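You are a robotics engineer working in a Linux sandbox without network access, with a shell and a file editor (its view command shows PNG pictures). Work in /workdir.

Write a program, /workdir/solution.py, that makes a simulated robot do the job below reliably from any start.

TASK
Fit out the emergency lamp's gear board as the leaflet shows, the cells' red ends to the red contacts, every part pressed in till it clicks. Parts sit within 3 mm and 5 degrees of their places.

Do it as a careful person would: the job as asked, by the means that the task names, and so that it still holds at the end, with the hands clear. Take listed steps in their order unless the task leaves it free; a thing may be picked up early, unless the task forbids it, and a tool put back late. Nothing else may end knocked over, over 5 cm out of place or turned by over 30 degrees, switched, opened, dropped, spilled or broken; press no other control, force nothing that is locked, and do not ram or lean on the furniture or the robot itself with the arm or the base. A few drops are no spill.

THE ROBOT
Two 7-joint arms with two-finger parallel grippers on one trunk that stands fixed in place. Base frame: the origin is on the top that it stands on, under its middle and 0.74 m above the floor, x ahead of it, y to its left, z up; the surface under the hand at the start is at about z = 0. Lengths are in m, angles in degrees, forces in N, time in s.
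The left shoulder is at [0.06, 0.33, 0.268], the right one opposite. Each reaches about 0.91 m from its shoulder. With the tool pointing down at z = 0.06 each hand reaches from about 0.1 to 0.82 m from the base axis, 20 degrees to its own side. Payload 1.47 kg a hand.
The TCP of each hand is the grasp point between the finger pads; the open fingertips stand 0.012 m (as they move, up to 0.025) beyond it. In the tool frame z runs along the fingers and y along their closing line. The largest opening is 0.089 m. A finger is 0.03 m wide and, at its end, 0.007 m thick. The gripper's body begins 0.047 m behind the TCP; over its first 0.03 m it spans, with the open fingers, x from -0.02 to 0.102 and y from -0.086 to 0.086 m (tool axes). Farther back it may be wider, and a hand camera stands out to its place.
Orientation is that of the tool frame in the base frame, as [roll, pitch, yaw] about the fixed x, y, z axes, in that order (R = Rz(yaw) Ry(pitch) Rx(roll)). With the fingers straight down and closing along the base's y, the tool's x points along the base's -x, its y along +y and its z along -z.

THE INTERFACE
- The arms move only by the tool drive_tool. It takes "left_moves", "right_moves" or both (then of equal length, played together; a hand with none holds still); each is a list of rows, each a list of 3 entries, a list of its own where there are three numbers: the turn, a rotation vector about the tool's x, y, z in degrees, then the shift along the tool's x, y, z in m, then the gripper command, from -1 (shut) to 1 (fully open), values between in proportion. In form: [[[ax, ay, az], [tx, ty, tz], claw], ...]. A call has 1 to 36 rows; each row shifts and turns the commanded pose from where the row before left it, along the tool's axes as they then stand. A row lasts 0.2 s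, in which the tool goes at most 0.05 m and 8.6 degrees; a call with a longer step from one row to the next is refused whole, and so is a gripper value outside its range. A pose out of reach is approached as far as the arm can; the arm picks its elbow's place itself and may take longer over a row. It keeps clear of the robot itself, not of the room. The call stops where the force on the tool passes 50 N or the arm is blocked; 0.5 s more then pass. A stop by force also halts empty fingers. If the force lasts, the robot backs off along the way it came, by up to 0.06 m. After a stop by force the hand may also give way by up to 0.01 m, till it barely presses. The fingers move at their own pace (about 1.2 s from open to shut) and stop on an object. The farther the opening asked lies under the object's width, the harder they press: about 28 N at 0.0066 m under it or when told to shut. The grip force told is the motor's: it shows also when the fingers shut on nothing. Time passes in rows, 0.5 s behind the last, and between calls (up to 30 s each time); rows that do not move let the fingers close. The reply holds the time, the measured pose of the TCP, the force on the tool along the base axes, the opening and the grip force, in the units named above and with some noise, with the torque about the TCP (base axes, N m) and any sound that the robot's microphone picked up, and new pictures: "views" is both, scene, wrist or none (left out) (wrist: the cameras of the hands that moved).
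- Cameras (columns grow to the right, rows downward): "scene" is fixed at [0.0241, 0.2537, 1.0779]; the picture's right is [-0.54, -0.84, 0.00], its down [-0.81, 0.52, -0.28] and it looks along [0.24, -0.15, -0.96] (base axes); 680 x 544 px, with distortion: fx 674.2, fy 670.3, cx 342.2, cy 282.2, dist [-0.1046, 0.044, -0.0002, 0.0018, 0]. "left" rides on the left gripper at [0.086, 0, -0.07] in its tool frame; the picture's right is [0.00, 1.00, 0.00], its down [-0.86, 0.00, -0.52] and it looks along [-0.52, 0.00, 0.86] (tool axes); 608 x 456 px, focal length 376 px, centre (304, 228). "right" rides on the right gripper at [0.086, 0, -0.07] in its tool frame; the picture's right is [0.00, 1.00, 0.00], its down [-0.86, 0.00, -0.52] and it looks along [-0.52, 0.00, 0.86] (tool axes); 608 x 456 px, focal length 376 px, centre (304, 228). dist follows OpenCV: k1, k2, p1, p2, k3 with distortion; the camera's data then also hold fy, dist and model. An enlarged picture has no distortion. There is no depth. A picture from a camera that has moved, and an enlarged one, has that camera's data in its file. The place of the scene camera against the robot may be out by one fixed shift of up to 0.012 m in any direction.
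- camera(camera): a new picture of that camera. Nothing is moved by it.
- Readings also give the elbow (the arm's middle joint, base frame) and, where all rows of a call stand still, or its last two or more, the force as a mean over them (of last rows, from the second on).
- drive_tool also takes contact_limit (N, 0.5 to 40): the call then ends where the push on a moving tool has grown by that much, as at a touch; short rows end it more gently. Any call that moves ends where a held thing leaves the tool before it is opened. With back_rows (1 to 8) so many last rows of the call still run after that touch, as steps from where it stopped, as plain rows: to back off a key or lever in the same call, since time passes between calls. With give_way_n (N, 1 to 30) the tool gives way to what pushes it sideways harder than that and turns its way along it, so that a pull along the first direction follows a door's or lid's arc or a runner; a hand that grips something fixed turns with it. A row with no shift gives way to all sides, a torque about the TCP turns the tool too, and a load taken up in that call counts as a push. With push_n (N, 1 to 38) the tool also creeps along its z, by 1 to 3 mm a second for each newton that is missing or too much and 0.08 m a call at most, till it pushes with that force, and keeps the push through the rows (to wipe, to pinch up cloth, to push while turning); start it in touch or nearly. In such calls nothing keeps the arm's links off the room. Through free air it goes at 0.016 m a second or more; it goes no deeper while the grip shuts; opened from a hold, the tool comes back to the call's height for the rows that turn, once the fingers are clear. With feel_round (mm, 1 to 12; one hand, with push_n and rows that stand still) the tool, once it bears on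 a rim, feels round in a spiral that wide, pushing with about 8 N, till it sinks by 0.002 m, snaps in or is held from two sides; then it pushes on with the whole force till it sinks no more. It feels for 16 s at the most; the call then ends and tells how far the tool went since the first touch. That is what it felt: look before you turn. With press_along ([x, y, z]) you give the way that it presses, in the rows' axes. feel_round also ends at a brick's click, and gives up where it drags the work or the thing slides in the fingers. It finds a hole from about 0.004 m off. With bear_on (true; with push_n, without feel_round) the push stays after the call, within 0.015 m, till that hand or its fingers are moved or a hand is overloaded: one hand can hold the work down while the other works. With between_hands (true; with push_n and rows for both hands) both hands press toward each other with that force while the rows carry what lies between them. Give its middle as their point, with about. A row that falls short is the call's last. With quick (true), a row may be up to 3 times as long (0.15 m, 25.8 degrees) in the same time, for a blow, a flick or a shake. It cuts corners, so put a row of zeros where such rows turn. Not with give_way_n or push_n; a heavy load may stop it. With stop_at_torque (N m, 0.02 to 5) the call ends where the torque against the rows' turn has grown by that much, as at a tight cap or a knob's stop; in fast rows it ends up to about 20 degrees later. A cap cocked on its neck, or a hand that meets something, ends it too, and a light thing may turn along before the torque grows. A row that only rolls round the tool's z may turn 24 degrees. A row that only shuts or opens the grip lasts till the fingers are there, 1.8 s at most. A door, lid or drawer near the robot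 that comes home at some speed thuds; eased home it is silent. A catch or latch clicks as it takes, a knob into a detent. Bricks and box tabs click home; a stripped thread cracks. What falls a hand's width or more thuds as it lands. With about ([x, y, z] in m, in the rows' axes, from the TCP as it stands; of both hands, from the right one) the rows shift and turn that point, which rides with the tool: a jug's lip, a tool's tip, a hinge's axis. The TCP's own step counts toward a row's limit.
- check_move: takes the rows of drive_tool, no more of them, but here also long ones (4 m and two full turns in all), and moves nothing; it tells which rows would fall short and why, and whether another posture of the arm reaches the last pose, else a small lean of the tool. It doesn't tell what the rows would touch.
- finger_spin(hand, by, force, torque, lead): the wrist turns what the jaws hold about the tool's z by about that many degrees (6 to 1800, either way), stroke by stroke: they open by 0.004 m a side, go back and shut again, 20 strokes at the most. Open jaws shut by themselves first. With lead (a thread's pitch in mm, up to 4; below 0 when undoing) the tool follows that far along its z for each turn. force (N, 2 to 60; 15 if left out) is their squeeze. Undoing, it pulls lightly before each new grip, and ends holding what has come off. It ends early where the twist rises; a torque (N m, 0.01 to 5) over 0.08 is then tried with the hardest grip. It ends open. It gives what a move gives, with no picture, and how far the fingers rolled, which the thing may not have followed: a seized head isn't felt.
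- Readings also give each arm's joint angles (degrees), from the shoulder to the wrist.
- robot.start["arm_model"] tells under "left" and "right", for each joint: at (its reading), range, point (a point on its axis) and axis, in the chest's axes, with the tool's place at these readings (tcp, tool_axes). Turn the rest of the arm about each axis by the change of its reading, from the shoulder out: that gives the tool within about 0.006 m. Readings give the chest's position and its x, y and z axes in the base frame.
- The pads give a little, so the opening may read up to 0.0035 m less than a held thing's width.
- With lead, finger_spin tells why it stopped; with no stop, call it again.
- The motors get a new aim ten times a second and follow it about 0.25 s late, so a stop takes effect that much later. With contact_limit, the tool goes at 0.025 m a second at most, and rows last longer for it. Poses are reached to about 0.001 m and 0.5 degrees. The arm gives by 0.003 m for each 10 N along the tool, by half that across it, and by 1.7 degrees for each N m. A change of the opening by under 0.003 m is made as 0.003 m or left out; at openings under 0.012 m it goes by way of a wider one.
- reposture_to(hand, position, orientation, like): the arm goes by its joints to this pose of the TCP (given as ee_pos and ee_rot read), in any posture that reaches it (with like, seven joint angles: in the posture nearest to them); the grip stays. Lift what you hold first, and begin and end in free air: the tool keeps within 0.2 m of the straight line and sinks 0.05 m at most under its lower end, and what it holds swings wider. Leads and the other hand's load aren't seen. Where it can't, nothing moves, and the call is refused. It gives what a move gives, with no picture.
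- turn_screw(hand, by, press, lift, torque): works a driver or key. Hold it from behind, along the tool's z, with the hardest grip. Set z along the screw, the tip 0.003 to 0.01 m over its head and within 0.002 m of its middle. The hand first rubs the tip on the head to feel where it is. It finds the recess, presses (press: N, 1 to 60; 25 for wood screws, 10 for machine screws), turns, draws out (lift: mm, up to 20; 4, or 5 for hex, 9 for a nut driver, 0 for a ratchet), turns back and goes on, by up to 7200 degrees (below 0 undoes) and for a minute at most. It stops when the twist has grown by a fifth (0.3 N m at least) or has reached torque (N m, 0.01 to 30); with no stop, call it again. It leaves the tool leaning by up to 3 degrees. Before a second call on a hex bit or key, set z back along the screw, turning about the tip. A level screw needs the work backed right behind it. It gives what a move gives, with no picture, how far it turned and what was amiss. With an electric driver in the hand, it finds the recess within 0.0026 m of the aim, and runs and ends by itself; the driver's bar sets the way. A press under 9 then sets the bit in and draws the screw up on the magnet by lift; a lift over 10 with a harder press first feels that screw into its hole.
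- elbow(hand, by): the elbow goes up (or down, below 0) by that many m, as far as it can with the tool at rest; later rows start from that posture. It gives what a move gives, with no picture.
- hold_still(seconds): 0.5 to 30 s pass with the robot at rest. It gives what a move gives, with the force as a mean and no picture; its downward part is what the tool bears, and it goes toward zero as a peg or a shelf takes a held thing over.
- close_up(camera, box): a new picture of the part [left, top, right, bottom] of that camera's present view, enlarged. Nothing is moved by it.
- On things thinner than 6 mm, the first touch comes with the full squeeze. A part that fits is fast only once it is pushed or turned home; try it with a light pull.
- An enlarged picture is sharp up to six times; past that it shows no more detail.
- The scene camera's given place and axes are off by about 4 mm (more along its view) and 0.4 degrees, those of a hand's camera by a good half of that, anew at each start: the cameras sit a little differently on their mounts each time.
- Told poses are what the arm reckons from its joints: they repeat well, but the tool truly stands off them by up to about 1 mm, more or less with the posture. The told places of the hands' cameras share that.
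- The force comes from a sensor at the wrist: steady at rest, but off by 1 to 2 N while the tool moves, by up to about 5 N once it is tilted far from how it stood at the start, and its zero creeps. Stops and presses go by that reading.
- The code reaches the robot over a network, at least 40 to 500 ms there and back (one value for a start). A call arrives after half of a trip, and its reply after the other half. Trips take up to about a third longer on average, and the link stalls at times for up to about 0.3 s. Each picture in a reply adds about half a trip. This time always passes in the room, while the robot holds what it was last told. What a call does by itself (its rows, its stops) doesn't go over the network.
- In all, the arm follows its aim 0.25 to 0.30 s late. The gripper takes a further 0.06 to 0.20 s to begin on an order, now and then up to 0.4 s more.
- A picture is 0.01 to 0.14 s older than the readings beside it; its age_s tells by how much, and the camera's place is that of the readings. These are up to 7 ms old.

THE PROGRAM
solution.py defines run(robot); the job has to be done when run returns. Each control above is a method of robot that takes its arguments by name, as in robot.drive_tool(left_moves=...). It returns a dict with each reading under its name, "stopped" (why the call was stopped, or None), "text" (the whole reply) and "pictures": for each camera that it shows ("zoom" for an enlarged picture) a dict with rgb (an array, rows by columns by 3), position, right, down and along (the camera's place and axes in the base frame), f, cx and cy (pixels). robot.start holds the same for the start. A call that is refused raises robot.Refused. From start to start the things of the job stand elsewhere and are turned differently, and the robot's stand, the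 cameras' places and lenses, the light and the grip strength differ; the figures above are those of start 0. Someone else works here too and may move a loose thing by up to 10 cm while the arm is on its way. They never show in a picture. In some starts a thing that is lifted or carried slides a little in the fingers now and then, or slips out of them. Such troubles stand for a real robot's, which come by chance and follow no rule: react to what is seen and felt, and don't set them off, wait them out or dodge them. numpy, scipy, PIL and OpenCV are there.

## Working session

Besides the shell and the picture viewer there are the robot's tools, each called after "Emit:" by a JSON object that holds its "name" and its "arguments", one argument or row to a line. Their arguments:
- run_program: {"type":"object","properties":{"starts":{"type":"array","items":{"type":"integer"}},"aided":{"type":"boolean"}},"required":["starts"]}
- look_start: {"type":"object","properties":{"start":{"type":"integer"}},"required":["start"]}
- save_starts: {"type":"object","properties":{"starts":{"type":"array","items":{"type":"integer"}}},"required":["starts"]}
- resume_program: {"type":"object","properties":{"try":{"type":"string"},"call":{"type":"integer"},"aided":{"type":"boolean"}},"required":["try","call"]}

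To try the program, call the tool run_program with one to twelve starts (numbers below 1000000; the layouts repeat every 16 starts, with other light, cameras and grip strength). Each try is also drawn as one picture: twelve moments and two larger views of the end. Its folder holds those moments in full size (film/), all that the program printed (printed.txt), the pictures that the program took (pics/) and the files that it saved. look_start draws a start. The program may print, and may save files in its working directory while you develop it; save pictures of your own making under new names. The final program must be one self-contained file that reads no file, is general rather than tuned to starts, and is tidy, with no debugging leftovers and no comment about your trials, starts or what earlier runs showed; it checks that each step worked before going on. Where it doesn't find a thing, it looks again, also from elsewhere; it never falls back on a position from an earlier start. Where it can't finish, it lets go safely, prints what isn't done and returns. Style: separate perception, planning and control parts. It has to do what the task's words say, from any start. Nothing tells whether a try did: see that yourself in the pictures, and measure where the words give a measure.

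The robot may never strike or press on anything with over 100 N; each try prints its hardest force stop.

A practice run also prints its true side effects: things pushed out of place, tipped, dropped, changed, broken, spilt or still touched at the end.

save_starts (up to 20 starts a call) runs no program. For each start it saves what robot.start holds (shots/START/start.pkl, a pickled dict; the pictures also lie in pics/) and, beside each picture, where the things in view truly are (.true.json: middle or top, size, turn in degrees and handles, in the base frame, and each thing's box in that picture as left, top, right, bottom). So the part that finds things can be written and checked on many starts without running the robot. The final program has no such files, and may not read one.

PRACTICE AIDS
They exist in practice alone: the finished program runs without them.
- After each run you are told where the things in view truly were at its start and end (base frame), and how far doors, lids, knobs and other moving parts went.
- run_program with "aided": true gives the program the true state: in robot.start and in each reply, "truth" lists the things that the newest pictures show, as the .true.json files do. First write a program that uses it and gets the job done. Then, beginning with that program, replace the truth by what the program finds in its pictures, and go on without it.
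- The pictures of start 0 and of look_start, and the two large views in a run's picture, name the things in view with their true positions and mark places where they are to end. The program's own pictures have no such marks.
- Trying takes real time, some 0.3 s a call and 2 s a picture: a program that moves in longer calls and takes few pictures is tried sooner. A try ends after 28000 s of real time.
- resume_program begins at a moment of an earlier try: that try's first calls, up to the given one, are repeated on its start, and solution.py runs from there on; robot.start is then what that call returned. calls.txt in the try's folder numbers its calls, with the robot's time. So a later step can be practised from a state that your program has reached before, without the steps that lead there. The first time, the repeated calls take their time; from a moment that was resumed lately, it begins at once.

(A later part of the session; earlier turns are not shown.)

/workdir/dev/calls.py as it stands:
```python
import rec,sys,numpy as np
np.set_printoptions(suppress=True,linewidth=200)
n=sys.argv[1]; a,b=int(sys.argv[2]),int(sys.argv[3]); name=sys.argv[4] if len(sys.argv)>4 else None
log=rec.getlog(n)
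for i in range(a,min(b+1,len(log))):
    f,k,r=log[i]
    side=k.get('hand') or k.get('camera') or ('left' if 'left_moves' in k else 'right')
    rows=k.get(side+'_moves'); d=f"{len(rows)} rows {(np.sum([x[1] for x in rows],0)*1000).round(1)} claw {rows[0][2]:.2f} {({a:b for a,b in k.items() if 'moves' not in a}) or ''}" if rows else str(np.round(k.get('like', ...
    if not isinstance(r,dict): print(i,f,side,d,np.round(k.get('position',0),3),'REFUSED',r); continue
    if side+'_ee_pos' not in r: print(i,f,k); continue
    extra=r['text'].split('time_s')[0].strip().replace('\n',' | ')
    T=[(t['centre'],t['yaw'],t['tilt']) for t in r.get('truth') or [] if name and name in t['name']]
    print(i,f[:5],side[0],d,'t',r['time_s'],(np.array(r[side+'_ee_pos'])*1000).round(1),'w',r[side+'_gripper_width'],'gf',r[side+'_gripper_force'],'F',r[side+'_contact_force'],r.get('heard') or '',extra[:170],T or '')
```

```bash
cd /workdir && sed -n '/12\. The/,$p' runs/032_start21/notes.txt | cut -c1-200; cd dev; python calls.py 32.21 518 560 narrow | cut -c1-260; cat ../src/20_product.py
```

```text
12. The wide terminal block is home.
   505 plan right [ 205. -442.   15.] [-35. -37. -13. 170.  -0.  59.  29.] 2.9
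   511 pick right [ 204.3 -441.8   15.4] 106 0 0.96 lean -15 cost 1.0 True
   515 refit 1.0 [ 0.2 -0.  -0.2  0.1  0.7 -0. ]
   522 refit 0.76 [ 0.  -0.1  0.1  0.  -0.4  0. ]
   522 rival 0.76 [ 0.8 -0.1 -0.2  0.1 -1.7  0. ]
   525 refit 0.84 [-0.2 -0.   0.1 -0.  -0.1  0. ]
   525 rival 1.0 [-2.4 -0.   1.6 -0.  -1.7  0. ]
   525 board 0.9 [ 0.1 -0.   0.2 -0.   0.   0. ]
   527 touch [-1.2 -0.4 -7.3  0.   0.1 -0.2] [-0.2  0.1  0.3]
   529 wiggled [-0.6 -0.8 -6.9  0.   0.  -0.2] [0.  0.1 1.2]
   531 wiggled [ 0.3 -1.7 -4.8  0.   0.1 -0.2] [0.  0.9 0. ]
   532 on [ 0.8 -1.7 -3.4  0.   0.  -0.2] [-0.4 -0.2  0.7]
   534 wiggled [ 0.8 -1.9 -3.4  0.   0.  -0.2] [-0.6 -0.4  0.9]
   536 refit 0.88 [ 0.2 -0.  -0.1  0.  -0.4  0. ]
   539 refit 0.82 [-0.  -0.  -0.  -0.   0.1 -0. ]
   539 rival 0.82 [-0.  -0.  -0.  -0.   0.2 -0. ]
   539 board 0.91 [ 0.3  0.1  0.2 -0.   0.   0. ]
   541 touch [-1.7 -0.1 -7.5 -0.1  0.3  0.2] [-0.3  0.1  0.3]
   543 refit 0.84 [ 0.2 -0.  -0.1  0.  -0.4 -0. ]
   543 rival 0.88 [ 4.4 -0.  -3.  -0.   1.5  0. ]
   546 refit 0.82 [-0.1  0.  -0.1  0.   0.6  0. ]
   546 rival 0.96 [-2.3  0.1  1.6  0.1 -1.   0. ]
   546 board 0.9 [ 0.1  0.1  0.1 -0.   0.   0. ]
   548 touch [-2.9 -0.7 -9.2  0.1 -0.3  0.2] [-0.2 -0.4  0.5]
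   550 refit 0.82 [ 0.2 -0.   0.1  0.  -0.9  0. ]
   550 rival 0.86 [ 5.  -0.1 -3.8 -0.   2.4  0. ]
   553 refit 0.76 [ 0.   0.  -0.2  0.   0.1 -0. ]
   553 rival 0.84 [ 3.7 -0.  -3.3  0.1  3.8 -0. ]
   553 board 0.91 [ 0.1 -0.1  0.2 -0.   0.  -0. ]
   555 touch [-1.4 -1.3 -9.5  0.1  0.2  0.2] [-0.5 -0.5  0.1]
Setback with the narrow terminal block: it doesn't go into its seat.
   556 at
   571 fallen 0.63 0.92 0.59
   571 found narrow terminal block [400. -24.  15.] (array([399.4, -27.6,  11.6]), 1, np.float64(0.92))
   571 plan right [399. -28.  12.] [ 39.   9.   3. 130.   0.  42. -40.] 1.1
   574 pick right [399.4 -27.6  11.6] 82 1 0.92 lean 0 cost 1.1 True
   578 refit 0.94 [ 0.3 -0.  -0.4 -0.5 -0.4 -0.3]
   583 refit 0.65 [ 0.   0.2  0.1 -0.   0.  -0. ]
   583 rival 0.67 [ 0.2  0.2  0.3  0.1 -0.1 -0.1]
   586 refit 0.73 [ 0.1 -0.   0.  -0.1 -0.2 -0. ]
   586 rival 0.73 [-0.  -0.1  0.  -0.3  0.2 -0.1]
   586 board 0.96 [ 0.1  0.  -0.1  0.   0.  -0.1]
   588 touch [-0.3 -0.4 -1.9  0.  -0.1 -0.1] [-0.3  0.4  0.5]
   595 top 1.1
   600 press 1.5 [-0.5 -1.8 18.9] 1
   603 check 0.87 [-0.2 -0.1 -0.   0.1  0.  -1.1] -0.2 True
13. The narrow terminal block is home.
518 drive r 2 rows [-10.1  -0.1 -37.5] claw -1.00  t 740.1 [ 205.9 -448.4  106.4] w 0.0159 gf 28.2 F [0.2, -0.4, -0.1]   [([0.204, -0.442, 0.079], -74.0, 0)]
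519 repos r [  1. -21. -14. 153.  -1.  61.  12.] t 741.8 [ 326.4 -378.2  128.9] w 0.0159 gf 27.7 F [0.1, -0.4, 0.3]   [([0.321, -0.375, 0.101], -23.0, 1)]
520 repos r [ 37.  -2. -15. 135.  -1.  60.  -6.] t 744.0 [ 393.7 -199.2  125.3] w 0.0159 gf 28.0 F [0.2, -0.5, 0.2]   [([0.388, -0.202, 0.098], 28.0, 1)]
521 repos r [ 73.  16. -16. 118.  -2.  60. -24.] t 746.3 [315.9  33.6  96.6] w 0.0159 gf 28.4 F [0.0, -0.5, 0.0]   [([0.314, 0.027, 0.069], 82.0, 0)]
522 drive r 1 rows [0. 0. 0.] claw -1.00 {'views': 'wrist'} t 747.9 [315.1  35.2  96.4] w 0.0159 gf 27.6 F [-0.4, -0.4, 0.0]   [([0.314, 0.028, 0.069], 82.0, 0)]
523 drive r 1 rows [-2.3  0.2 -9.7] claw -1.00  t 749.6 [315.   35.1 106.8] w 0.0159 gf 27.8 F [-0.2, -0.2, -0.1]   [([0.314, 0.028, 0.08], 82.0, 0)]
524 drive r 10 rows [11.9  0.2 43.7] claw -1.00 {'contact_limit': 4} t 752.2 [315.1  35.1  60.1] w 0.0159 gf 28.3 F [-0.1, -0.5, 0.3]   [([0.314, 0.028, 0.033], 82.0, 0)]
525 close_up {'camera': 'right', 'box': [191, 193, 420, 364]}
526 drive r 1 rows [-1.8  0.   4.9] claw -1.00 {'contact_limit': 6} t 753.8 [315.   32.3  56.2] w 0.0159 gf 27.8 F [-0.3, -0.5, -0.1]   [([0.314, 0.026, 0.029], 82.0, 1)]
527 drive r 5 rows [2.1 0.  8.7] claw -1.00 {'contact_limit': 4} t 754.9 [314.7  32.9  55. ] w 0.0159 gf 27.8 F [-0.2, 0.1, 0.3]   [([0.314, 0.027, 0.028], 82.0, 1)]
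528 drive r 12 rows [-0.3 -0.4  2.6] claw -1.00  t 758.0 [314.6  33.6  54.2] w 0.0159 gf 28.1 F [0.4, 3.4, 1.2]   [([0.314, 0.028, 0.027], 82.0, 2)]
529 drive r 1 rows [ 1.7 -0.2 -2.2] claw -1.00  t 758.8 [314.4  33.4  54.5] w 0.0159 gf 27.9 F [0.0, 0.1, 1.2]   [([0.314, 0.027, 0.027], 82.0, 1)]
530 drive r 12 rows [-0.3 -0.4  2.6] claw -1.00  t 761.8 [313.7  33.9  52.3] w 0.0159 gf 27.3 F [0.2, 1.4, 0.2]   [([0.313, 0.028, 0.025], 82.0, 1)]
531 drive r 1 rows [ 0.9 -0.5 -0.8] claw -1.00  t 762.6 [313.6  33.9  52.2] w 0.0159 gf 27.8 F [0.0, 0.9, 0.0]   [([0.313, 0.028, 0.025], 82.0, 1)]
532 drive r 5 rows [1.1 0.  4.5] claw -1.00 {'contact_limit': 4} t 764.0 [313.6  34.1  50.7] w 0.0159 gf 27.9 F [-0.4, -0.2, 0.7]   [([0.313, 0.028, 0.023], 82.0, 1)]
533 drive r 12 rows [-0.3 -0.4  2.6] claw -1.00  t 767.0 [313.4  34.3  50.6] w 0.0159 gf 28.0 F [-0.5, 0.5, 4.2]   [([0.313, 0.028, 0.023], 82.0, 1)]
534 drive r 1 rows [ 0.6  0.1 -2.6] claw -1.00  t 767.8 [313.4  34.1  50.7] w 0.0159 gf 27.8 F [-0.6, -0.4, 0.9]   [([0.313, 0.028, 0.023], 82.0, 1)]
535 drive r 3 rows [-12.7  -0.2 -52.6] claw -1.00  t 769.0 [313.5  33.8 104.8] w 0.0159 gf 27.8 F [-0.2, -0.3, -0.1]   [([0.312, 0.028, 0.077], 82.0, 1)]
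536 drive r 1 rows [0. 0. 0.] claw -1.00 {'views': 'wrist'} t 769.9 [313.4  33.9 104.4] w 0.0159 gf 27.7 F [-0.2, -0.6, -0.1]   [([0.312, 0.028, 0.077], 82.0, 1)]
537 drive r 1 rows [-2.3  0.4  0.5] claw -1.00  t 771.2 [313.2  31.5 104.5] w 0.0159 gf 27.9 F [0.0, -0.4, 0.1]   [([0.312, 0.026, 0.077], 82.0, 1)]
538 drive r 10 rows [10.4  0.2 44. ] claw -1.00 {'contact_limit': 4} t 773.8 [313.1  31.9  59.5] w 0.0159 gf 27.4 F [0.1, -0.2, 0.0]   [([0.312, 0.026, 0.032], 82.0, 2)]
539 close_up {'camera': 'right', 'box': [188, 191, 421, 366]}
540 drive r 1 rows [ 1.  -0.1  2.6] claw -1.00 {'contact_limit': 6} t 775.2 [313.3  31.9  57.1] w 0.0159 gf 28.2 F [-0.2, -0.2, 0.1]   [([0.312, 0.026, 0.03], 82.0, 2)]
541 drive r 5 rows [2.1 0.  8.8] claw -1.00 {'contact_limit': 4} t 776.5 [313.3  32.4  55.5] w 0.0159 gf 28.0 F [-0.3, 0.1, 0.3]   [([0.312, 0.026, 0.028], 82.0, 2)]
542 drive r 3 rows [-11.4  -0.2 -48. ] claw -1.00  t 777.7 [312.8  31.9 104.9] w 0.0159 gf 27.7 F [-0.1, 0.1, -0.1]   [([0.312, 0.026, 0.077], 82.0, 1)]
543 drive r 1 rows [0. 0. 0.] claw -1.00 {'views': 'wrist'} t 778.5 [312.8  31.9 104.6] w 0.0159 gf 27.8 F [-0.1, 0.0, 0.0]   [([0.312, 0.026, 0.077], 82.0, 1)]
544 drive r 1 rows [-0.1 -0.  -0.1] claw -1.00  t 780.0 [312.8  31.8 104.6] w 0.0159 gf 27.6 F [-0.1, -0.4, -0.1]   [([0.312, 0.026, 0.077], 82.0, 2)]
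545 drive r 10 rows [10.1  0.2 44. ] claw -1.00 {'contact_limit': 4} t 782.6 [312.1  31.9  59.6] w 0.0159 gf 28.4 F [-0.1, -0.4, -0.2]   [([0.311, 0.026, 0.032], 82.0, 2)]
546 close_up {'camera': 'right', 'box': [190, 190, 424, 366]}
547 drive r 1 rows [-0.1 -0.1  4.7] claw -1.00 {'contact_limit': 6} t 784.0 [312.1  30.7  55.9] w 0.0159 gf 27.8 F [-0.8, -0.1, 1.0]   [([0.311, 0.025, 0.028], 82.0, 3)]
548 drive r 5 rows [1.9 0.  8.8] claw -1.00 {'contact_limit': 4} t 785.1 [312.3  30.3  55.9] w 0.0159 gf 28.1 F [-0.2, -0.4, 0.5]   [([0.311, 0.025, 0.028], 82.0, 3)]
549 drive r 3 rows [-10.   -0.2 -47. ] claw -1.00  t 786.3 [312.5  30.7 104.1] w 0.0159 gf 28.0 F [-0.2, -0.3, -0.5]   [([0.312, 0.025, 0.077], 82.0, 3)]
550 drive r 1 rows [-0. -0.  0.] claw -1.00 {'views': 'wrist'} t 787.1 [312.5  30.8 103.7] w 0.0159 gf 27.4 F [-0.2, -0.4, -0.3]   [([0.312, 0.025, 0.076], 82.0, 3)]
551 drive r 1 rows [-1.7  0.1  0.4] claw -1.00  t 788.5 [311.9  29.5 103.7] w 0.0159 gf 28.2 F [-0.1, -0.2, -0.3]   [([0.311, 0.024, 0.076], 82.0, 4)]
552 drive r 10 rows [ 8.6  0.2 44.4] claw -1.00 {'contact_limit': 4} t 791.1 [311.8  29.1  58.7] w 0.0159 gf 27.4 F [-0.2, -0.4, 0.1]   [([0.311, 0.024, 0.031], 82.0, 4)]
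553 close_up {'camera': 'right', 'box': [188, 189, 427, 368]}
554 drive r 1 rows [-0.8  0.1  2.9] claw -1.00 {'contact_limit': 6} t 792.5 [311.6  28.5  56.3] w 0.0159 gf 27.7 F [-0.2, -0.5, -0.3]   [([0.311, 0.024, 0.029], 82.0, 4)]
555 drive r 5 rows [1.7 0.  8.8] claw -1.00 {'contact_limit': 4} t 793.7 [311.7  28.7  56. ] w 0.0159 gf 28.1 F [-0.5, -0.5, 0.1]   [([0.311, 0.024, 0.028], 82.0, 4)]
556 drive r 3 rows [ -9.3  -0.2 -47.1] claw -1.00  t 794.9 [311.1  27.9 104.2] w 0.0159 gf 28.0 F [-0.3, -0.5, -0.6]   [([0.31, 0.023, 0.077], 82.0, 4)]
557 repos r [ 61.  14. -17. 120.  -3.  55. -35.] t 796.1 [399.8 -24.2 103.1] w 0.0159 gf 27.4 F [-0.4, -0.5, -0.5]   [([0.399, -0.029, 0.075], 82.0, 4)]
558 drive r 23 rows [13.   0.1 66.7] claw -1.00 {'contact_limit': 3} t 801.5 [400.5 -23.4  39.2] w 0.0159 gf 27.7 F [-0.3, -0.6, 0.8]   [([0.4, -0.028, 0.011], 82.0, 4)]
559 drive r 1 rows [0. 0. 0.] claw -0.53  t 802.5 [400.5 -23.4  39.1] w 0.0209 gf 0.1 F [0.0, -0.4, 0.0]   [([0.4, -0.028, 0.011], 82.0, 0)]
560 drive r 1 rows [0. 0. 0.] claw -0.30  t 803.5 [400.5 -23.5  39.1] w 0.0307 gf 0.0 F [-0.2, -0.4, -0.2]   [([0.4, -0.028, 0.011], 82.0, 0)]
# =============================================================================
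# The product: the parts, the board, and the leaflet's steps
# =============================================================================

COLOURS = {
    "purple": (135, 80, 180), "red": (205, 45, 40), "orange": (230, 120, 40), "yellow": (225, 180, 35),
    "blue": (40, 85, 175), "mint": (95, 190, 110), "green": (35, 100, 50),
    "white": (200, 198, 185), "grey": (160, 160, 152), "black": (40, 40, 42),
}
# How far a drop in brightness, besides a change of tint, tells that a piece of this colour ends.
DARKENING = {"white": 0.06, "grey": 0.4, "black": -0.15}
TRAY_COLOUR = "blue"

# Measures of the product, in millimetres.
PRINT, TRAY_FLOOR, BOARD_TOP, POST_TOP = 0.05, 4.0, 11.0, 33.8
CELLS_X, CELL_ROWS, POSTS_Y, BUTTON_X = -75, (31, -31, 0), (-55, 55), 97

UPRIGHT, ON_SIDE, ON_END, UPSIDE_DOWN = np.eye(4), turn("x", np.pi / 2), turn("y", np.pi / 2), turn("x", np.pi)


class Shape:
    """A rigid thing made of convex pieces, with samples of its edges and its coloured faces."""

    def __init__(self, solids, spacing=1.5 * MM):
        self.solids = solids
        self.bodies = [solid for solid in solids if not solid.is_print]
        self.corners = np.vstack([solid.corners for solid in self.bodies])
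        self.size = np.ptp(self.corners, axis=0)
        self.radius = norm(self.corners).max()

        edges = [solid.edges(spacing) for solid in solids]
        self.edges = np.vstack(edges)
        self.edge_outward = unit(unit(self.edges[:, 2:]).sum(1))
        self.edge_owner = np.repeat(np.arange(len(solids)), [len(rows) for rows in edges])
        self.edge_colours = np.array([solid.colour for solid in solids])[self.edge_owner]
        self.edge_breadths = np.array([solid.breadth for solid in solids])[self.edge_owner]
        self.edge_print_normals = np.array([solid.print_normal for solid in solids])[self.edge_owner]
        self.edge_shades = unit([COLOURS[colour] for colour in self.edge_colours])
        self.edge_darkenings = np.array([DARKENING.get(colour, 0.0) for colour in self.edge_colours])

        # Fine print shows its colour only from close by.
        spots = [self._open_spots(solid, 2 * spacing) for solid in solids]
        owner = np.repeat(np.arange(len(solids)), [len(rows) for rows in spots])
        bold = np.array([not solid.is_print or solid.breadth > 6 * MM for solid in solids])[owner]
        self.close_spots, self.close_colours = np.vstack(spots), np.array([solid.colour for solid in solids])[owner]
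        self.spots, self.spot_colours = self.close_spots[bold], self.close_colours[bold]
        self.spot_area = (2 * spacing) ** 2

    def _open_spots(self, solid, spacing):
        """Spots of a piece that no other piece covers."""
        spots = solid.spots(spacing)
        for other in self.solids:
            if other is not solid:
                spots = spots[other.distance(spots[:, 0] + 1.1 * MM * solid.is_print * spots[:, 1]) > 0.7 * MM]
        return spots

    def distance(self, points):
        return np.min([solid.distance(points) for solid in self.bodies], 0)


@dataclass(eq=False)
class Kind:
    """A sort of part. Its frame lies in its middle, with z up as it sits on the board."""
    name: str
    shape: Shape
    seeds: tuple                     # the colours by which it is first noticed
    rests: tuple = (UPRIGHT, ON_SIDE, ON_END, UPSIDE_DOWN)  # the ways of lying in which one view can tell it
    alike: np.ndarray = field(default_factory=lambda: turn("z", circle(2)))  # turns that leave it looking the same
    round_about: int = None          # the axis of a round part
    has_top: bool = True             # or else it is the same upside down
    floor: float = 0.0               # the height of what it usually lies on
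    grip_height: float = 10 * MM     # of the fingertips over its bottom
    lead_in: float = 6 * MM          # how high over its seat it may first meet the board
    guided_from: float = 2.8 * MM    # from this height down it can only go home
    let_go_at: float = 0.0           # how high over its seat the fingers have to leave it
    is_board: bool = False


def plug_in(name, size, colour, prints, seeds, foot_colour=None, **traits):
    """A body on a narrower plug foot; the prints are given with the top at height zero."""
    length, width, height = size
    body = block(0, 0, length, width, 6 - height / 2, height / 2, colour, bevel=0.55)
    foot = block(0, 0, length - 4, width - 4, -height / 2, 6.5 - height / 2, foot_colour or colour, bevel=0.5)
    prints = [solid.moved(shift(z=height / 2 * MM)) for solid in prints]
    return Kind(name, Shape([body, foot] + prints), seeds, floor=TRAY_FLOOR * MM, **traits)


def disc(x, z, diameter, colour):
    return turned(x, 0, [(z - PRINT, diameter), (z + PRINT, diameter)], colour, facets=12)


def fuse(name, length, colour):
    ends = [block(side * (length / 2 - 5), 0, 3.1, 4.1, 0, PRINT, "grey") for side in (-1, 1)]
    return plug_in(name, (length, 14, 23), colour, ends + [block(0, 0, length - 13, 1.2, 0, PRINT, "grey")], (colour,))


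def terminal_block(name, poles):
    places = (np.arange(poles) - (poles - 1) / 2) * 7.5
    screws = [disc(x, 0, 5.4, "grey") for x in places]
    holes = [block(x, side * 8, 4, 2 * PRINT, -11.4, -6.4, "black") for x in places for side in (-1, 1)]
    return plug_in(f"{name} terminal block", (7.5 * poles + 1.5, 16, 22), "mint", screws + holes, ("mint",))


CELL = Kind("cell",
            Shape([turned(0, 0, [(-32.6, 17), (-32, 18.3), (21, 18.3)], "purple").moved(ON_END),
                   turned(0, 0, [(21, 18.3), (31, 18.3), (31.7, 16.8)], "red").moved(ON_END)]),
            ("purple", "red"), rests=(UPRIGHT,), alike=UPRIGHT[None], round_about=0, has_top=False,
            grip_height=5.5 * MM, lead_in=14 * MM, guided_from=8.5 * MM, let_go_at=5.5 * MM)
CLAMP_BAR = Kind("clamp bar",
                 Shape([block(0, 0, 128, 16, -4.5, 4.5, "orange")]
                       + [disc(x, z, 7.1, "black") for x in POSTS_Y for z in (-4.5, 4.5)], spacing=2 * MM),
                 ("orange",), rests=(UPRIGHT, ON_SIDE), has_top=False,
                 grip_height=2.5 * MM, lead_in=9.5 * MM, guided_from=5 * MM)
CHARGER = plug_in("charger module", (52, 24, 30), "black",
                  [block(x, 0, 1.8, 18.1, 0, PRINT, "grey") for x in range(-20, 21, 4)], ("grey",), rests=(UPRIGHT,))
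RELAY = plug_in("relay", (20, 17, 30), "blue", [block(0, 0, 11.2, 8.2, 0, PRINT, "grey")],
                ("grey", "blue"), foot_colour="black")
MAINS_FUSE, BATTERY_FUSE = fuse("mains fuse", 32, "red"), fuse("battery fuse", 22, "yellow")
BUTTON_CAP = Kind("button cap",
                  Shape([turned(0, 0, [(-7, 16), (5.3, 16), (6.8, 13)], "white"), disc(0, -7, 7, "black")]),
                  ("white",), rests=(UPRIGHT, ON_SIDE, UPSIDE_DOWN), alike=turn("z", circle(12)), round_about=2,
                  grip_height=2.5 * MM, lead_in=8 * MM, guided_from=4.5 * MM)
NARROW_BLOCK, MEDIUM_BLOCK, WIDE_BLOCK = terminal_block("narrow", 2), terminal_block("medium", 3), terminal_block("wide", 4)


@dataclass(eq=False)
class Seat:
    """A part's place in the board's frame, whose x runs from the cells toward the test button."""
    kind: Kind
    x: float
    y: float
    bottom: float = BOARD_TOP
    heading: float = 0.0
    socket: str = None

    @property
    def pose(self):
        height = self.bottom * MM + self.kind.shape.size[2] / 2
        return shift(self.x * MM, self.y * MM, height) @ turn("z", self.heading)


# The leaflet's steps in their order. A cell's red end is its +x end, and so it meets the red contact.
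SEATS = [Seat(CELL, CELLS_X, y, bottom=15) for y in CELL_ROWS] + [
    Seat(CLAMP_BAR, CELLS_X, 0, bottom=POST_TOP, heading=np.pi / 2),
    Seat(CHARGER, 12, 43, socket="white"),
    Seat(RELAY, 66, 43, socket="white"),
    Seat(RELAY, 102, 43, socket="white"),
    Seat(MAINS_FUSE, 0, 0, socket="red"),
    Seat(BATTERY_FUSE, 50, 0, socket="yellow"),
    Seat(BUTTON_CAP, BUTTON_X, 0, bottom=17),
    Seat(MEDIUM_BLOCK, 2, -43, socket="white"),
    Seat(WIDE_BLOCK, 51, -43, socket="white"),
    Seat(NARROW_BLOCK, 97, -43, socket="white"),
]


def board_solids():
    """The bare board: plate, circuit board, sockets, cell contacts and clips, posts, and the button."""
    solids = [block(0, 0, 244, 136, 1.2, 9.4, "white", bevel=1), block(0, 0, 236, 128, 9.4, BOARD_TOP, "green")]
    for seat in SEATS:
        if seat.socket:
            length, width = seat.kind.shape.size[:2] / MM + 3
            solids.append(block(seat.x, seat.y, length, width, BOARD_TOP, 17.1, seat.socket))
    for y in CELL_ROWS:
        solids += [block(CELLS_X + side * 35.4, y, 3.7, 12, BOARD_TOP, 29, colour)
                   for side, colour in ((1, "red"), (-1, "black"))]
        for x in (CELLS_X - 20, CELLS_X + 20):
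            solids.append(block(x, y, 5.9, 24.6, BOARD_TOP, 15.2, "black"))
            solids += [block(x, y + side * 10.9, 5.9, 2.8, 15.2, 24.2, "black") for side in (-1, 1)]
    for y in POSTS_Y:
        solids.append(turned(CELLS_X, y, [(BOARD_TOP, 11.2), (POST_TOP, 11.2)], "white", facets=16))
        solids.append(turned(CELLS_X, y, [(POST_TOP, 6.3), (41.7, 6.3), (42.9, 3.9)], "white", facets=12))
    solids.append(block(BUTTON_X, 0, 11.8, 11.8, BOARD_TOP, 16.8, "black"))
    solids.append(turned(BUTTON_X, 0, [(16.8, 6.2), (24, 6.2), (25, 4.2)], "white", facets=12))
    return solids


@lru_cache(maxsize=2)
def board_after(steps):
    """The board with the parts of so many steps on it."""
    parts = [solid.moved(seat.pose) for seat in SEATS[:steps] for solid in seat.kind.shape.solids]
    return Kind("gear board", Shape(board_solids() + parts, spacing=2.5 * MM), ("yellow",), rests=(UPRIGHT,),
                is_board=True)


# The leaflet leans back on its prop; its frame lies at the middle of its front edge.
LEAFLET_HALF_WIDTH, LEAFLET_SLOPE = 0.21, unit([0.13, 0, 0.265])
LEAFLET = Solid([[x, side * LEAFLET_HALF_WIDTH, z]
                 for x, z in ((0, 0), (0.193, 0), (0.193, 0.265), (0.13, 0.265)) for side in (-1, 1)])
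```

```bash
cd /workdir && cat src/30_perception.py
```

```text
# =============================================================================
# Perception: pictures, fitting shapes to them, and finding things
# =============================================================================

CAMERA_MOUNT = shift(0.086, 0.0, -0.07) @ turn("y", -31.1 * DEG) @ turn("z", 90 * DEG)
TABLE_TINT = np.array([0.495, 1.0, 0.77])
LEAST_TRUST = 0.4


def filled_patches(mask, least):
    """The convex outlines of the mask's patches that have at least so many pixels."""
    filled = np.zeros(mask.shape, np.uint8)
    for contour in cv2.findContours(mask.astype(np.uint8), cv2.RETR_EXTERNAL, cv2.CHAIN_APPROX_SIMPLE)[0]:
        if cv2.contourArea(contour) > least:
            cv2.fillConvexPoly(filled, cv2.convexHull(contour), 1)
    return filled > 0


def large_patches(mask, least):
    _, labels, stats, _ = cv2.connectedComponentsWithStats(mask.astype(np.uint8), connectivity=4)
    return mask & (stats[:, cv2.CC_STAT_AREA] > least)[labels]


class WhiteBalance:
    """Takes a camera's colour cast out, going by the table's green."""

    def __init__(self):
        self.tints, self.gains = np.empty((0, 3)), np.ones(3, np.float32)

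    def take_in(self, rgb):
        pixels = cv2.blur(rgb, (5, 5))[::8, ::8].reshape(-1, 3) + 0.5
        tints = pixels / pixels[:, 1:2]
        table = (pixels[:, 1] > 30) & (np.abs(tints - TABLE_TINT) < [0.22, 1, 0.17]).all(1)
        self.tints = np.r_[self.tints, tints[table]][:50000]
        if len(self.tints) > 200:
            self.gains = (TABLE_TINT / np.median(self.tints, 0)).astype(np.float32) ** 0.8


def colour_masks(image):
    """For each named colour, the pixels that may show it. The tray throws blue light on what stands in it."""
    hue, saturation, value = np.moveaxis(cv2.cvtColor(image / 255, cv2.COLOR_RGB2HSV), -1, 0)

    def tinted(low, high, least):
        return ((hue - low) % 360 < high - low) & (saturation > least) & (value > 0.06)

    green, blue = tinted(100, 195, 0.22), tinted(195, 242, 0.35)
    tray, neutral = filled_patches(blue, 4000), saturation < 0.27
    table_level, tray_level = (np.median(value[mask] if mask.any() else value) for mask in (green & ~tray, blue))
    level = np.where(tray, 0.5 * tray_level, table_level)
    return {
        "purple": tinted(243, 305, 0.22), "red": tinted(-50, 15, 0.38), "orange": tinted(15, 35, 0.28),
        "yellow": tinted(35, 64, 0.3), "green": green, "blue": blue,
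        "mint": tinted(100, 140, 0.25) & (value > 1.1 * level) | (green & tray),
        "white": neutral & (value > 1.15 * level), "grey": neutral & (value > 0.3 * level),
        "black": neutral | (value < np.where(tray, 1.1, 0.65) * level),
    }


class View:
    """A hand camera's picture, the pose of the tool as it was taken, and which pixels are free to sight."""

    def __init__(self, picture, tcp, mount, gains):
        axes = np.transpose([picture[axis] for axis in ("right", "down", "along")])
        self.tool = make_pose(Rotation.from_matrix(axes @ CAMERA_MOUNT[:3, :3].T), tcp)
        self.remount(mount)
        self.focal, self.centre = picture["f"], np.array([picture["cx"], picture["cy"]]) - 0.5
        self.image = cv2.GaussianBlur(picture["rgb"].astype(np.float32), (0, 0), 0.7) * gains
        self.masks = colour_masks(self.image)
        self.free = np.ones(self.image.shape[:2], bool)

    def remount(self, mount):
        self.pose = self.tool @ mount
        self.eye = place_of(self.pose)

    def depth(self, points):
        return (points - self.eye) @ self.pose[:3, 2]

    def project(self, points):
        local = (points - self.eye) @ self.pose[:3, :3]
        return self.centre + self.focal * local[..., :2] / np.maximum(local[..., 2:], 0.005)

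    def on_level(self, pixels, height):
        """Where the rays of these pixels meet a level plane."""
        rays = (pixels - self.centre) / self.focal @ self.pose[:3, :2].T + self.pose[:3, 2]
        return self.eye + rays * ((height - self.eye[2]) / np.minimum(rays[..., 2], -0.01))[..., None]

    def read(self, mask, pixels):
        """The mask's value at the pixels; outside the picture it is zero."""
        limit = np.array(mask.shape[::-1]) - 1
        inside = ((pixels > 1) & (pixels < limit - 1)).all(-1)
        index = np.rint(np.clip(pixels, 0, limit)).astype(int)
        return mask[index[..., 1], index[..., 0]] * inside

    def shows(self, points):
        return self.read(self.free, self.project(points))

    def share_shown(self, thing):
        """The share of the thing that lies in the free part of the picture."""
        return self.shows(apply(thing.pose, thing.kind.shape.spots[:, 0])).mean()

    def outline(self, solids, pose, margin=2):
        """The pixels that the solids cover."""
        mask = np.zeros(self.free.shape, np.uint8)
        for solid in solids:
            corners = apply(pose, solid.corners)
            if self.depth(corners).min() > 0.005:
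                cv2.fillConvexPoly(mask, cv2.convexHull(np.rint(self.project(corners)).astype(np.int32)), 1)
        return cv2.dilate(mask, np.ones((2 * margin + 1,) * 2, np.uint8)) > 0

    def block_where(self, hidden):
        """Blocks the pixels whose point just over the table is hidden, as the given function tells."""
        height, width = self.free.shape
        grid = np.stack(np.meshgrid(np.arange(1.5, width, 4), np.arange(1.5, height, 4)), -1)
        mask = hidden(self.eye, self.on_level(grid, 0.015).reshape(-1, 3)).reshape(grid.shape[:2])
        self.free &= cv2.resize(mask.astype(np.uint8), (width, height), interpolation=cv2.INTER_NEAREST) == 0


@dataclass(eq=False)
class Thing:
    """Something of a known kind at a pose; trust tells how well pictures bore it out, from 0 to 1."""
    kind: Kind
    pose: np.ndarray
    trust: float = 0.0

    @property
    def place(self):
        return place_of(self.pose)

    @property
    def corners(self):
        return apply(self.pose, self.kind.shape.corners)

    @property
    def stands_upright(self):
        return tilt_of(levelled(self)) < 10 * DEG and not self.is_perched

    @property
    def is_perched(self):
        """Whether it lies on the board or on other things, not flat on the table or in the tray."""
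        return self.corners[:, 2].min() > 8 * MM or np.abs(levelled(self)[2, :3]).max() < np.cos(10 * DEG)

    def distance(self, points):
        return self.kind.shape.distance(apply(inverse(self.pose), points))

    def overlaps(self, other):
        return min(self.distance(other.place), other.distance(self.place)) < 3 * MM


def levelled(thing):
    """A round part that lies on its side, rolled so that one of its axes is level."""
    axis = thing.kind.round_about
    if axis is None or abs(thing.pose[2, axis]) > 0.7:
        return thing.pose
    return thing.pose @ turn("xyz"[axis], np.arctan2(-thing.pose[2, (axis + 1) % 3], thing.pose[2, (axis + 2) % 3]))


def upright_over(goal, thing):
    """The goal, turned so that the thing gets there with the least turning."""
    kind = thing.kind
    if kind.round_about is None:
        return min(goal @ kind.alike, key=lambda pose: gap_between(pose, thing.pose)[1])
    least, _ = Rotation.align_vectors(goal[:3, kind.round_about], thing.pose[:3, kind.round_about])
    return make_pose(least * Rotation.from_matrix(thing.pose[:3, :3]), place_of(goal))


def on_silhouette(edges, eye):
    """Which edge samples lie between a face turned to the eye and one turned away."""
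    sight = eye[..., None, :] - edges[:, 0]
    return ((sight * edges[:, 2]).sum(-1) > 0) != ((sight * edges[:, 3]).sum(-1) > 0)


def visible_edges(view, shape, pose, others):
    """Indices of the shape's edge samples that should show as a change of colour."""
    eye = apply(inverse(pose), view.eye)
    points = apply(pose, shape.edges[:, 0])
    broad = shape.edge_breadths > 2.5 * view.depth(points) / view.focal
    normals = shape.edge_print_normals
    edge_on = np.abs((unit(eye - shape.edges[:, 0]) * normals).sum(-1)) < 0.2 * norm(normals)
    index = np.flatnonzero(on_silhouette(shape.edges, eye) & view.shows(points) & broad & ~edge_on)
    beside = shape.edges[index, 0] + 0.25 * MM * shape.edge_outward[index]
    entries = np.array([solid.entry(eye, beside) for solid in shape.solids])
    entries[shape.edge_owner[index], np.arange(len(index))] = np.inf
    behind = np.array([solid.colour for solid in shape.solids])[entries.argmin(0)]
    lead = (1 - entries.min(0)) * norm(beside - eye)
    index = index[np.isinf(lead) | ((lead < 1.5 * MM) & (behind != shape.edge_colours[index]))]
    for other in others:
        into = inverse(other.pose)
        eye, ends = apply(into, view.eye), apply(into, points[index])
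        in_line = norm(np.cross(eye, unit(ends - eye))) < other.kind.shape.radius + 1 * MM
        if in_line.any():
            entries = np.array([solid.entry(eye, ends, inset=-0.7 * MM) for solid in other.kind.shape.bodies])
            index = index[entries.min(0) > 1]
    return index


def find_edges(view, shape, pose, index, reach):
    """Searches across each edge sample, so many metres either way, for where its piece's colour ends.

    Gives the points, the outward directions in the picture, the pixels found and which of them are sound.
    """
    edges = shape.edges[index]
    points = apply(pose, edges[:, 0])
    pixels = view.project(points)
    along = unit(view.project(apply(pose, edges[:, 0] + 1e-4 * edges[:, 1])) - pixels)
    outward = view.project(apply(pose, edges[:, 0] + 1e-4 * shape.edge_outward[index])) - pixels
    across = along[:, ::-1] * [-1, 1]
    across *= np.sign((across * outward).sum(-1))[:, None]

    span = max(reach * view.focal / np.median(view.depth(points)), 2.0)
    offsets = np.arange(-np.ceil(span) - 1.5, np.ceil(span) + 1.6, 0.5)
    line = pixels[:, None] + offsets[:, None] * across[:, None]
    profile = sum(cv2.remap(view.image, (line + side * along[:, None]).astype(np.float32), None, cv2.INTER_LINEAR,
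                            borderMode=cv2.BORDER_REPLICATE) for side in (-1, 0, 1)) / 3

    shade, darkening = shape.edge_shades[index, None], shape.edge_darkenings[index, None]
    brightness = (profile * shade).sum(-1)
    level = 130 * norm(profile - brightness[..., None] * shade) / (norm(profile) + 35) - darkening * brightness

    rise = ndimage.maximum_filter1d(level[:, 3:] - level[:, :-3], 5)[:, 1:-1]
    offsets = (offsets[3:] + offsets[:-3])[1:-1] / 2
    change = norm(profile[:, 3:] - profile[:, :-3])
    peaks = (change[:, 1:-1] >= change[:, 2:]) & (change[:, 1:-1] >= change[:, :-2])
    blends_in = shape.edge_colours[index, None] == TRAY_COLOUR
    rise = peaks * (rise + change[:, 1:-1] * np.where(blends_in, 0.7, 0.1 * (rise > 0)))
    rows, best = np.arange(len(index)), np.argmax(rise * np.exp(-0.5 * (offsets / (0.8 * span)) ** 2), 1)
    before, peak, after = (change[rows, best + k] for k in range(3))
    fine = np.clip(0.25 * (before - after) / np.minimum(before - 2 * peak + after, -1e-6), -0.5, 0.5)
    found = pixels + (offsets[best] + fine)[:, None] * across
    return points, across, found, (rise[rows, best] > 4) & view.read(view.free, found)


def edge_misfit(view, shape, pose, index, reach):
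    """For each edge sample: how far off the picture's edge lies, the doubt in that, and its rate of change.

    The rate is with the pose, and with the swelling that glare and blur give to prints and to bodies.
    """
    points, across, found, sound = find_edges(view, shape, pose, index, reach)
    pixel = view.depth(points) / view.focal
    misfit = np.where(sound, ((found - view.project(points)) * across).sum(-1) * pixel, np.inf)
    sideways = across @ view.pose[:3, :2].T
    normal = sideways - (((points - view.eye) * sideways).sum(-1) / view.depth(points))[:, None] * view.pose[:3, 2]
    faces = shape.edges[index, 2:]
    sight = unit(apply(inverse(pose), view.eye) - shape.edges[index, 0])
    sliver = ((faces * sight[:, None]).sum(-1) * (norm(faces) > 2.5 * MM)).max(1).clip(min=0)
    doubt = np.hypot(0.4 * pixel, 0.12 * MM) + 0.6 * sliver * (sliver < 1 * MM + 2 * pixel)
    printed = shape.edge_print_normals[index].any(1)
    return misfit, doubt, np.c_[normal, np.cross(points - place_of(pose), normal), printed, ~printed]


def agreement(view, thing, others=()):
    """The share of the thing's edges that the picture bears out; its long sides can't make up for its ends."""
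    shape = thing.kind.shape
    index = visible_edges(view, shape, thing.pose, others)
    if len(index) < 10:
        return 0.0
    misfit, doubt, _ = edge_misfit(view, shape, thing.pose, index, 1 * MM)
    borne_out = np.abs(misfit) < 3 * doubt
    counted = np.where(~borne_out & (shape.edge_colours[index] == TRAY_COLOUR), 0.5, 1.0)
    crosswise = np.abs(shape.edges[index, 1, 0]) < 0.7
    at_ends = (borne_out[crosswise].sum() + 2) / (counted[crosswise].sum() + 2)
    return min(borne_out.sum() / max(counted.sum(), 20), 0.15 + 1.4 * at_ends)


def fit(views, thing, leeway, reach, others=(), axes=np.eye(3)):
    """The thing with its pose fitted to the edges in the views.

    Leeway is the doubt in the given pose, along and about the axes; reach is how far edges are sought at first.
    """
    shape, pose, frame = thing.kind.shape, thing.pose.copy(), block_diag(axes, axes, np.eye(2))
    leeway = np.r_[leeway, 0.1 * MM, 0.06 * MM]
    for stage, span in enumerate(np.geomspace(reach, 0.7 * MM, 7)):
        if stage % 3 == 0:
            seen = [(view, visible_edges(view, shape, pose, others)) for view in views]
        rows = [edge_misfit(view, shape, pose, index, span) for view, index in seen if len(index)]
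        if not rows:
            break
        misfit, doubt, rate = (np.concatenate(column) for column in zip(*rows))
        misfit, doubt, rate = (column[np.isfinite(misfit)] for column in (misfit, doubt, rate @ frame))
        drift = np.r_[place_of(pose) - thing.place,
                      Rotation.from_matrix(pose[:3, :3] @ thing.pose[:3, :3].T).as_rotvec(), 0, 0] @ frame
        step = np.zeros(8)
        for _ in range(4):
            scale = np.maximum(doubt, 0.25 * span)
            weight = 1 / (scale ** 2 + (misfit - rate @ step) ** 2) / 8
            hold = 1 / (np.square(leeway) + (drift + step) ** 2 / 6)
            step = np.linalg.solve(rate.T * weight @ rate + np.diag(hold), rate.T * weight @ misfit - hold * drift)
        step = frame @ step
        pose = make_pose(Rotation.from_rotvec(step[3:6]) * Rotation.from_matrix(pose[:3, :3]), place_of(pose) + step[:3])
    fitted = Thing(thing.kind, pose)
    fitted.trust = agreement(views[-1], fitted, others)
    return fitted


def leeway(sideways, upward, tilt, spin):
    return np.array([sideways * MM, sideways * MM, upward * MM, tilt * DEG, tilt * DEG, spin * DEG])


def resting_leeway(kind):
    """The doubt in a rough pose; a cell may lie aslant on the rack's pegs."""
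    return leeway(5, 0.3, 0.3, 10) if kind.is_board else leeway(5, 3, 6 if kind is CELL else 2, 10)


def calibrated(sightings):
    """The camera's true place on the tool and the board's true pose, from (view, board) pairs from several sides.

    Gives None if the sightings can't be reconciled.
    """
    board = sightings[-1][1]
    level = shift(*board.place[:2]) @ turn("z", heading_of(board.pose))
    in_camera = [inverse(view.pose) @ fit([view], seen, leeway(4, 4, 1, 1), 3 * MM).pose for view, seen in sightings]

    def errors(values):
        mount = CAMERA_MOUNT @ step_pose(values[:6])
        into_board = inverse(level @ step_pose(values[6:]))
        misses = [pose_step(into_board @ view.tool @ mount @ seen) / leeway(0.4, 0.5, 0.15, 0.1)
                  for (view, _), seen in zip(sightings, in_camera)]
        return np.concatenate(misses + [values / np.r_[leeway(2.5, 2.5, 0.3, 0.3), leeway(20, 0.2, 0.1, 10)]])

    solution = least_squares(errors, np.zeros(12), x_scale=MM, loss="soft_l1")
    note("calibration", np.abs(solution.fun).max().round(1), solution.fun.round(1)[-12:])
    if np.abs(solution.fun).max() > 8:
        return None
    return CAMERA_MOUNT @ step_pose(solution.x[:6]), replace(board, pose=level @ step_pose(solution.x[6:]))


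def board_in(view, board, others):
    """The board fitted from its last pose or, if the view hardly bears that out, from a pose near it; else None."""
    for radius, angle in zip([0] + [7 * MM] * 6, circle(6)[[0, 0, 3, 1, 4, 2, 5]]):
        start = replace(board, pose=shift(radius * np.cos(angle), radius * np.sin(angle)) @ board.pose)
        seen = fit([view], start, leeway(2, 0.3, 0.2, 1), 4 * MM, others)
        if seen.trust > 0.65:
            return fit([view], seen, leeway(2, 0.3, 0.2, 1), 2 * MM, others) if radius else seen
        note("board off", round(seen.trust, 2))
    return None


def slid_along(thing):
    """Poses that have the thing farther along its length, where its sides would fit as well."""
    steps = np.arange(4 * MM, thing.kind.shape.size[0] / 4 + 2 * MM, 4 * MM)
    return list(thing.pose @ shift(np.r_[-steps, steps]))


def refit(view, thing, doubt, others=(), other_poses=(), axes=np.eye(3)):
    """The thing fitted from its pose or, if the view hardly bears that out, from the best of some others."""
    seen = fit([view], thing, doubt, 2.5 * MM, others, axes)
    note("refit", round(seen.trust, 2), diff(thing.pose, seen.pose))
    if seen.trust < 0.85:
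        rivals = [fit([view], replace(thing, pose=pose), 2.5 * doubt, 2.5 * MM, others, axes)
                  for pose in [*other_poses, *slid_along(thing)]]
        rival = max(rivals, key=lambda rival: rival.trust)
        note("rival", round(rival.trust, 2), diff(thing.pose, rival.pose))
        if rival.trust > max(seen.trust + 0.12, 0.5):
            return rival
    return seen


def part_in(view, thing, others):
    """A part whose pose is nearly known, as a close view shows it."""
    return refit(view, thing, leeway(1, 0.7, 1.5, 2), others)


def load_in(view, load):
    """The held part, in the tool frame, as the view shows it; it may have slid or swung between the pads."""
    pads = view.tool @ shift(z=20 * MM)
    slid = [pads @ shift(along * MM, 0, down * MM) @ turn("y", pitch * DEG) @ shift(z=-20 * MM) @ load.pose
            for along, down, pitch in itertools.product((-4, 0, 4), (0, 4, 8), (-12, 0, 12))]
    doubt = np.array([0.6 * MM, 0.4 * MM, 0.6 * MM, 0.5 * DEG, 2 * DEG, 0.5 * DEG])
    seen = refit(view, replace(load, pose=view.tool @ load.pose), doubt, other_poses=slid, axes=view.tool[:3, :3])
    return replace(seen, pose=inverse(view.tool) @ seen.pose) if seen.trust > 0.5 else load


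def between_pads(seen, planned):
    """A part's pose in the tool frame once the pads have centred and squared it."""
    pitch = Rotation.from_matrix(seen[:3, :3] @ planned[:3, :3].T).as_rotvec()[1]
    pose = turn("y", pitch) @ planned
    pose[:3, 3] = seen[0, 3], 0.0, seen[2, 3]
    return pose


def facing_areas(view, spots, poses):
    """For each pose and spot, the cosine under which the view sees it; zero if turned away."""
    sight = unit(apply(inverse(poses), view.eye)[:, None] - spots[:, 0])
    return np.maximum((sight * spots[:, 1]).sum(-1), 0)


def colour_match(view, kind, poses, masks):
    """For each pose: how far the picture has the kind's colours inside its outline, and others round it."""
    shape = kind.shape
    every = max(len(shape.spots) // 800, 1)
    spots, colours = shape.spots[::every], shape.spot_colours[::every]
    pixels = view.project(apply(poses, spots[:, 0]))
    facing = facing_areas(view, spots, poses)
    areas = facing * view.read(view.free, pixels)
    score, total = 0.0, 1e-9
    for colour in set(colours) & set(masks):
        own = colours == colour
        area = areas[:, own].sum(1) + 1e-9
        score += (areas[:, own] * view.read(masks[colour], pixels[:, own])).sum(1) / np.sqrt(area)
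        total += np.sqrt(area)
    score *= np.minimum(areas.sum(1) / facing.sum(1) / 0.6, 1) / total
    body = shape.solids[0].colour
    if body in (TRAY_COLOUR, "black") or kind.is_board:
        return score
    index = np.flatnonzero(shape.edge_owner == 0)[::3]
    edges = shape.edges[index]
    ring = view.project(apply(poses, edges[:, 0] + 3 * MM * shape.edge_outward[index]))
    counted = on_silhouette(edges, apply(inverse(poses), view.eye)) & view.read(view.free, ring)
    return score * (1 - (counted & view.read(masks[body], ring)).sum(1) / np.maximum(counted.sum(1), 1))


def guess_poses(view, kind, rest, colour, centre, area):
    """Poses at all headings that put the kind's patch of this colour on a blob of about its size."""
    shape = kind.shape
    count, floor = 72 if kind.is_board else 24, kind.floor
    poses = turn("z", circle(count)) @ rest
    poses[:, :3, 3] = view.on_level(centre, floor + shape.size[2] / 2)
    poses[:, 2, 3] = floor - apply(rest, shape.corners)[:, 2].min() * (not kind.is_board)
    black_tops = (shape.spot_colours == "black") & (shape.spots[:, 1] @ rest[2, :3] > 0.9)
    spots = shape.spots[(shape.spot_colours == colour) | (black_tops & (colour == "grey"))]
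    facing = facing_areas(view, spots, poses) + 1e-9
    middle = (apply(poses, spots[:, 0]) * facing[..., None]).sum(1) / facing.sum(1)[:, None]
    poses[:, :3, 3] += view.on_level(np.tile(centre, (count, 1)), middle[:, 2]) - middle
    ratio = area * (view.depth(middle) / view.focal) ** 2 / (facing.sum(1) * shape.spot_area)
    return poses[(ratio > 0.35) & (ratio < 3.5)]


def best_guess(view, kind, poses, masks):
    """The pose that matches the colours best, improved by a short random search."""
    random = np.random.default_rng(0)
    scores = colour_match(view, kind, poses, masks)
    for spread in (1.0, 0.6, 0.3):
        if scores.max() < 0.3:
            break
        best = poses[scores.argmax()]
        x, y, spin = random.normal(size=(3, 40)) * spread * [[4 * MM], [4 * MM], [min(3 * MM / kind.shape.radius, 0.15)]]
        poses = shift(best[0, 3] + x, best[1, 3] + y) @ turn("z", spin) @ shift(-best[0, 3], -best[1, 3]) @ best
        poses[0] = best
        scores = colour_match(view, kind, poses, masks)
    return poses[scores.argmax()], scores.max()


def blobs(mask):
    """Middle and area of each patch in a mask."""
    closed = cv2.morphologyEx(mask.astype(np.uint8), cv2.MORPH_CLOSE, np.ones((3, 3), np.uint8))
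    _, _, stats, centres = cv2.connectedComponentsWithStats(closed)
    return [(centre, area) for centre, area in zip(centres[1:], stats[1:, cv2.CC_STAT_AREA]) if area >= 20]


def judged(view, thing, masks, others):
    """A thing fitted from a rough pose, with its trust lowered by as much as its colours fail to show."""
    kind = thing.kind
    seen = fit([view], thing, resting_leeway(kind), 3 * MM, others)
    if kind in (CELL, CLAMP_BAR) and 0.15 < seen.trust < 0.8:
        rivals = [fit([view], Thing(kind, pose), resting_leeway(kind), 3 * MM, others) for pose in slid_along(seen)]
        seen = max([seen] + rivals, key=lambda rival: rival.trust)
    return replace(seen, trust=seen.trust * colour_match(view, kind, seen.pose[None], masks)[0])


def explain_blob(view, kind, rest, colour, centre, area, masks, others):
    """The ways in which a thing of this kind, resting in this way, accounts for a blob."""
    poses = guess_poses(view, kind, rest, colour, centre, area)
    pose, match = best_guess(view, kind, poses, masks) if len(poses) else (None, 0)
    if match < 0.5:
        return []
    nearly_square = kind.round_about is None and kind.shape.size[0] < 1.3 * kind.shape.size[1]
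    poses = [pose, pose @ turn("z", np.pi / 2)] if nearly_square else [pose]
    return [judged(view, Thing(kind, pose), masks, others) for pose in poses]


def detect(view, kinds, others=(), expected=(), wanted=lambda place: True, tipped=()):
    """The things of these kinds in a view, apart from the others that are known to be there.

    Expected things are tried where they were last seen. The tipped kinds are also sought on their sides.
    """
    unexplained, found = view.free.copy(), []
    for other in others:
        unexplained &= ~view.outline(other.kind.shape.solids[2 * other.kind.is_board:], other.pose)
    candidates = [judged(view, thing, view.masks, others) for thing in expected]
    while kinds:
        masks = {colour: mask & unexplained for colour, mask in view.masks.items()}
        seeds = {colour: blobs(masks[colour]) for kind in kinds for colour in kind.seeds}
        for kind in kinds:
            for rest, colour in itertools.product(kind.rests if kind in tipped else kind.rests[:1], kind.seeds):
                for centre, area in seeds[colour]:
                    if wanted(view.on_level(centre, 0.015)):
                        candidates += explain_blob(view, kind, rest, colour, centre, area, masks, others)
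        known = len(found)
        for thing in sorted(candidates, key=lambda thing: -thing.trust):
            if thing.trust > LEAST_TRUST and not any(thing.overlaps(other) for other in found):
                found.append(thing)
                unexplained &= ~view.outline(thing.kind.shape.solids, thing.pose)
        # Cells that touch make one blob, so what is left of it is tried again.
        kinds, candidates = {thing.kind for thing in found[known:]} & {CELL}, []
    return found
```

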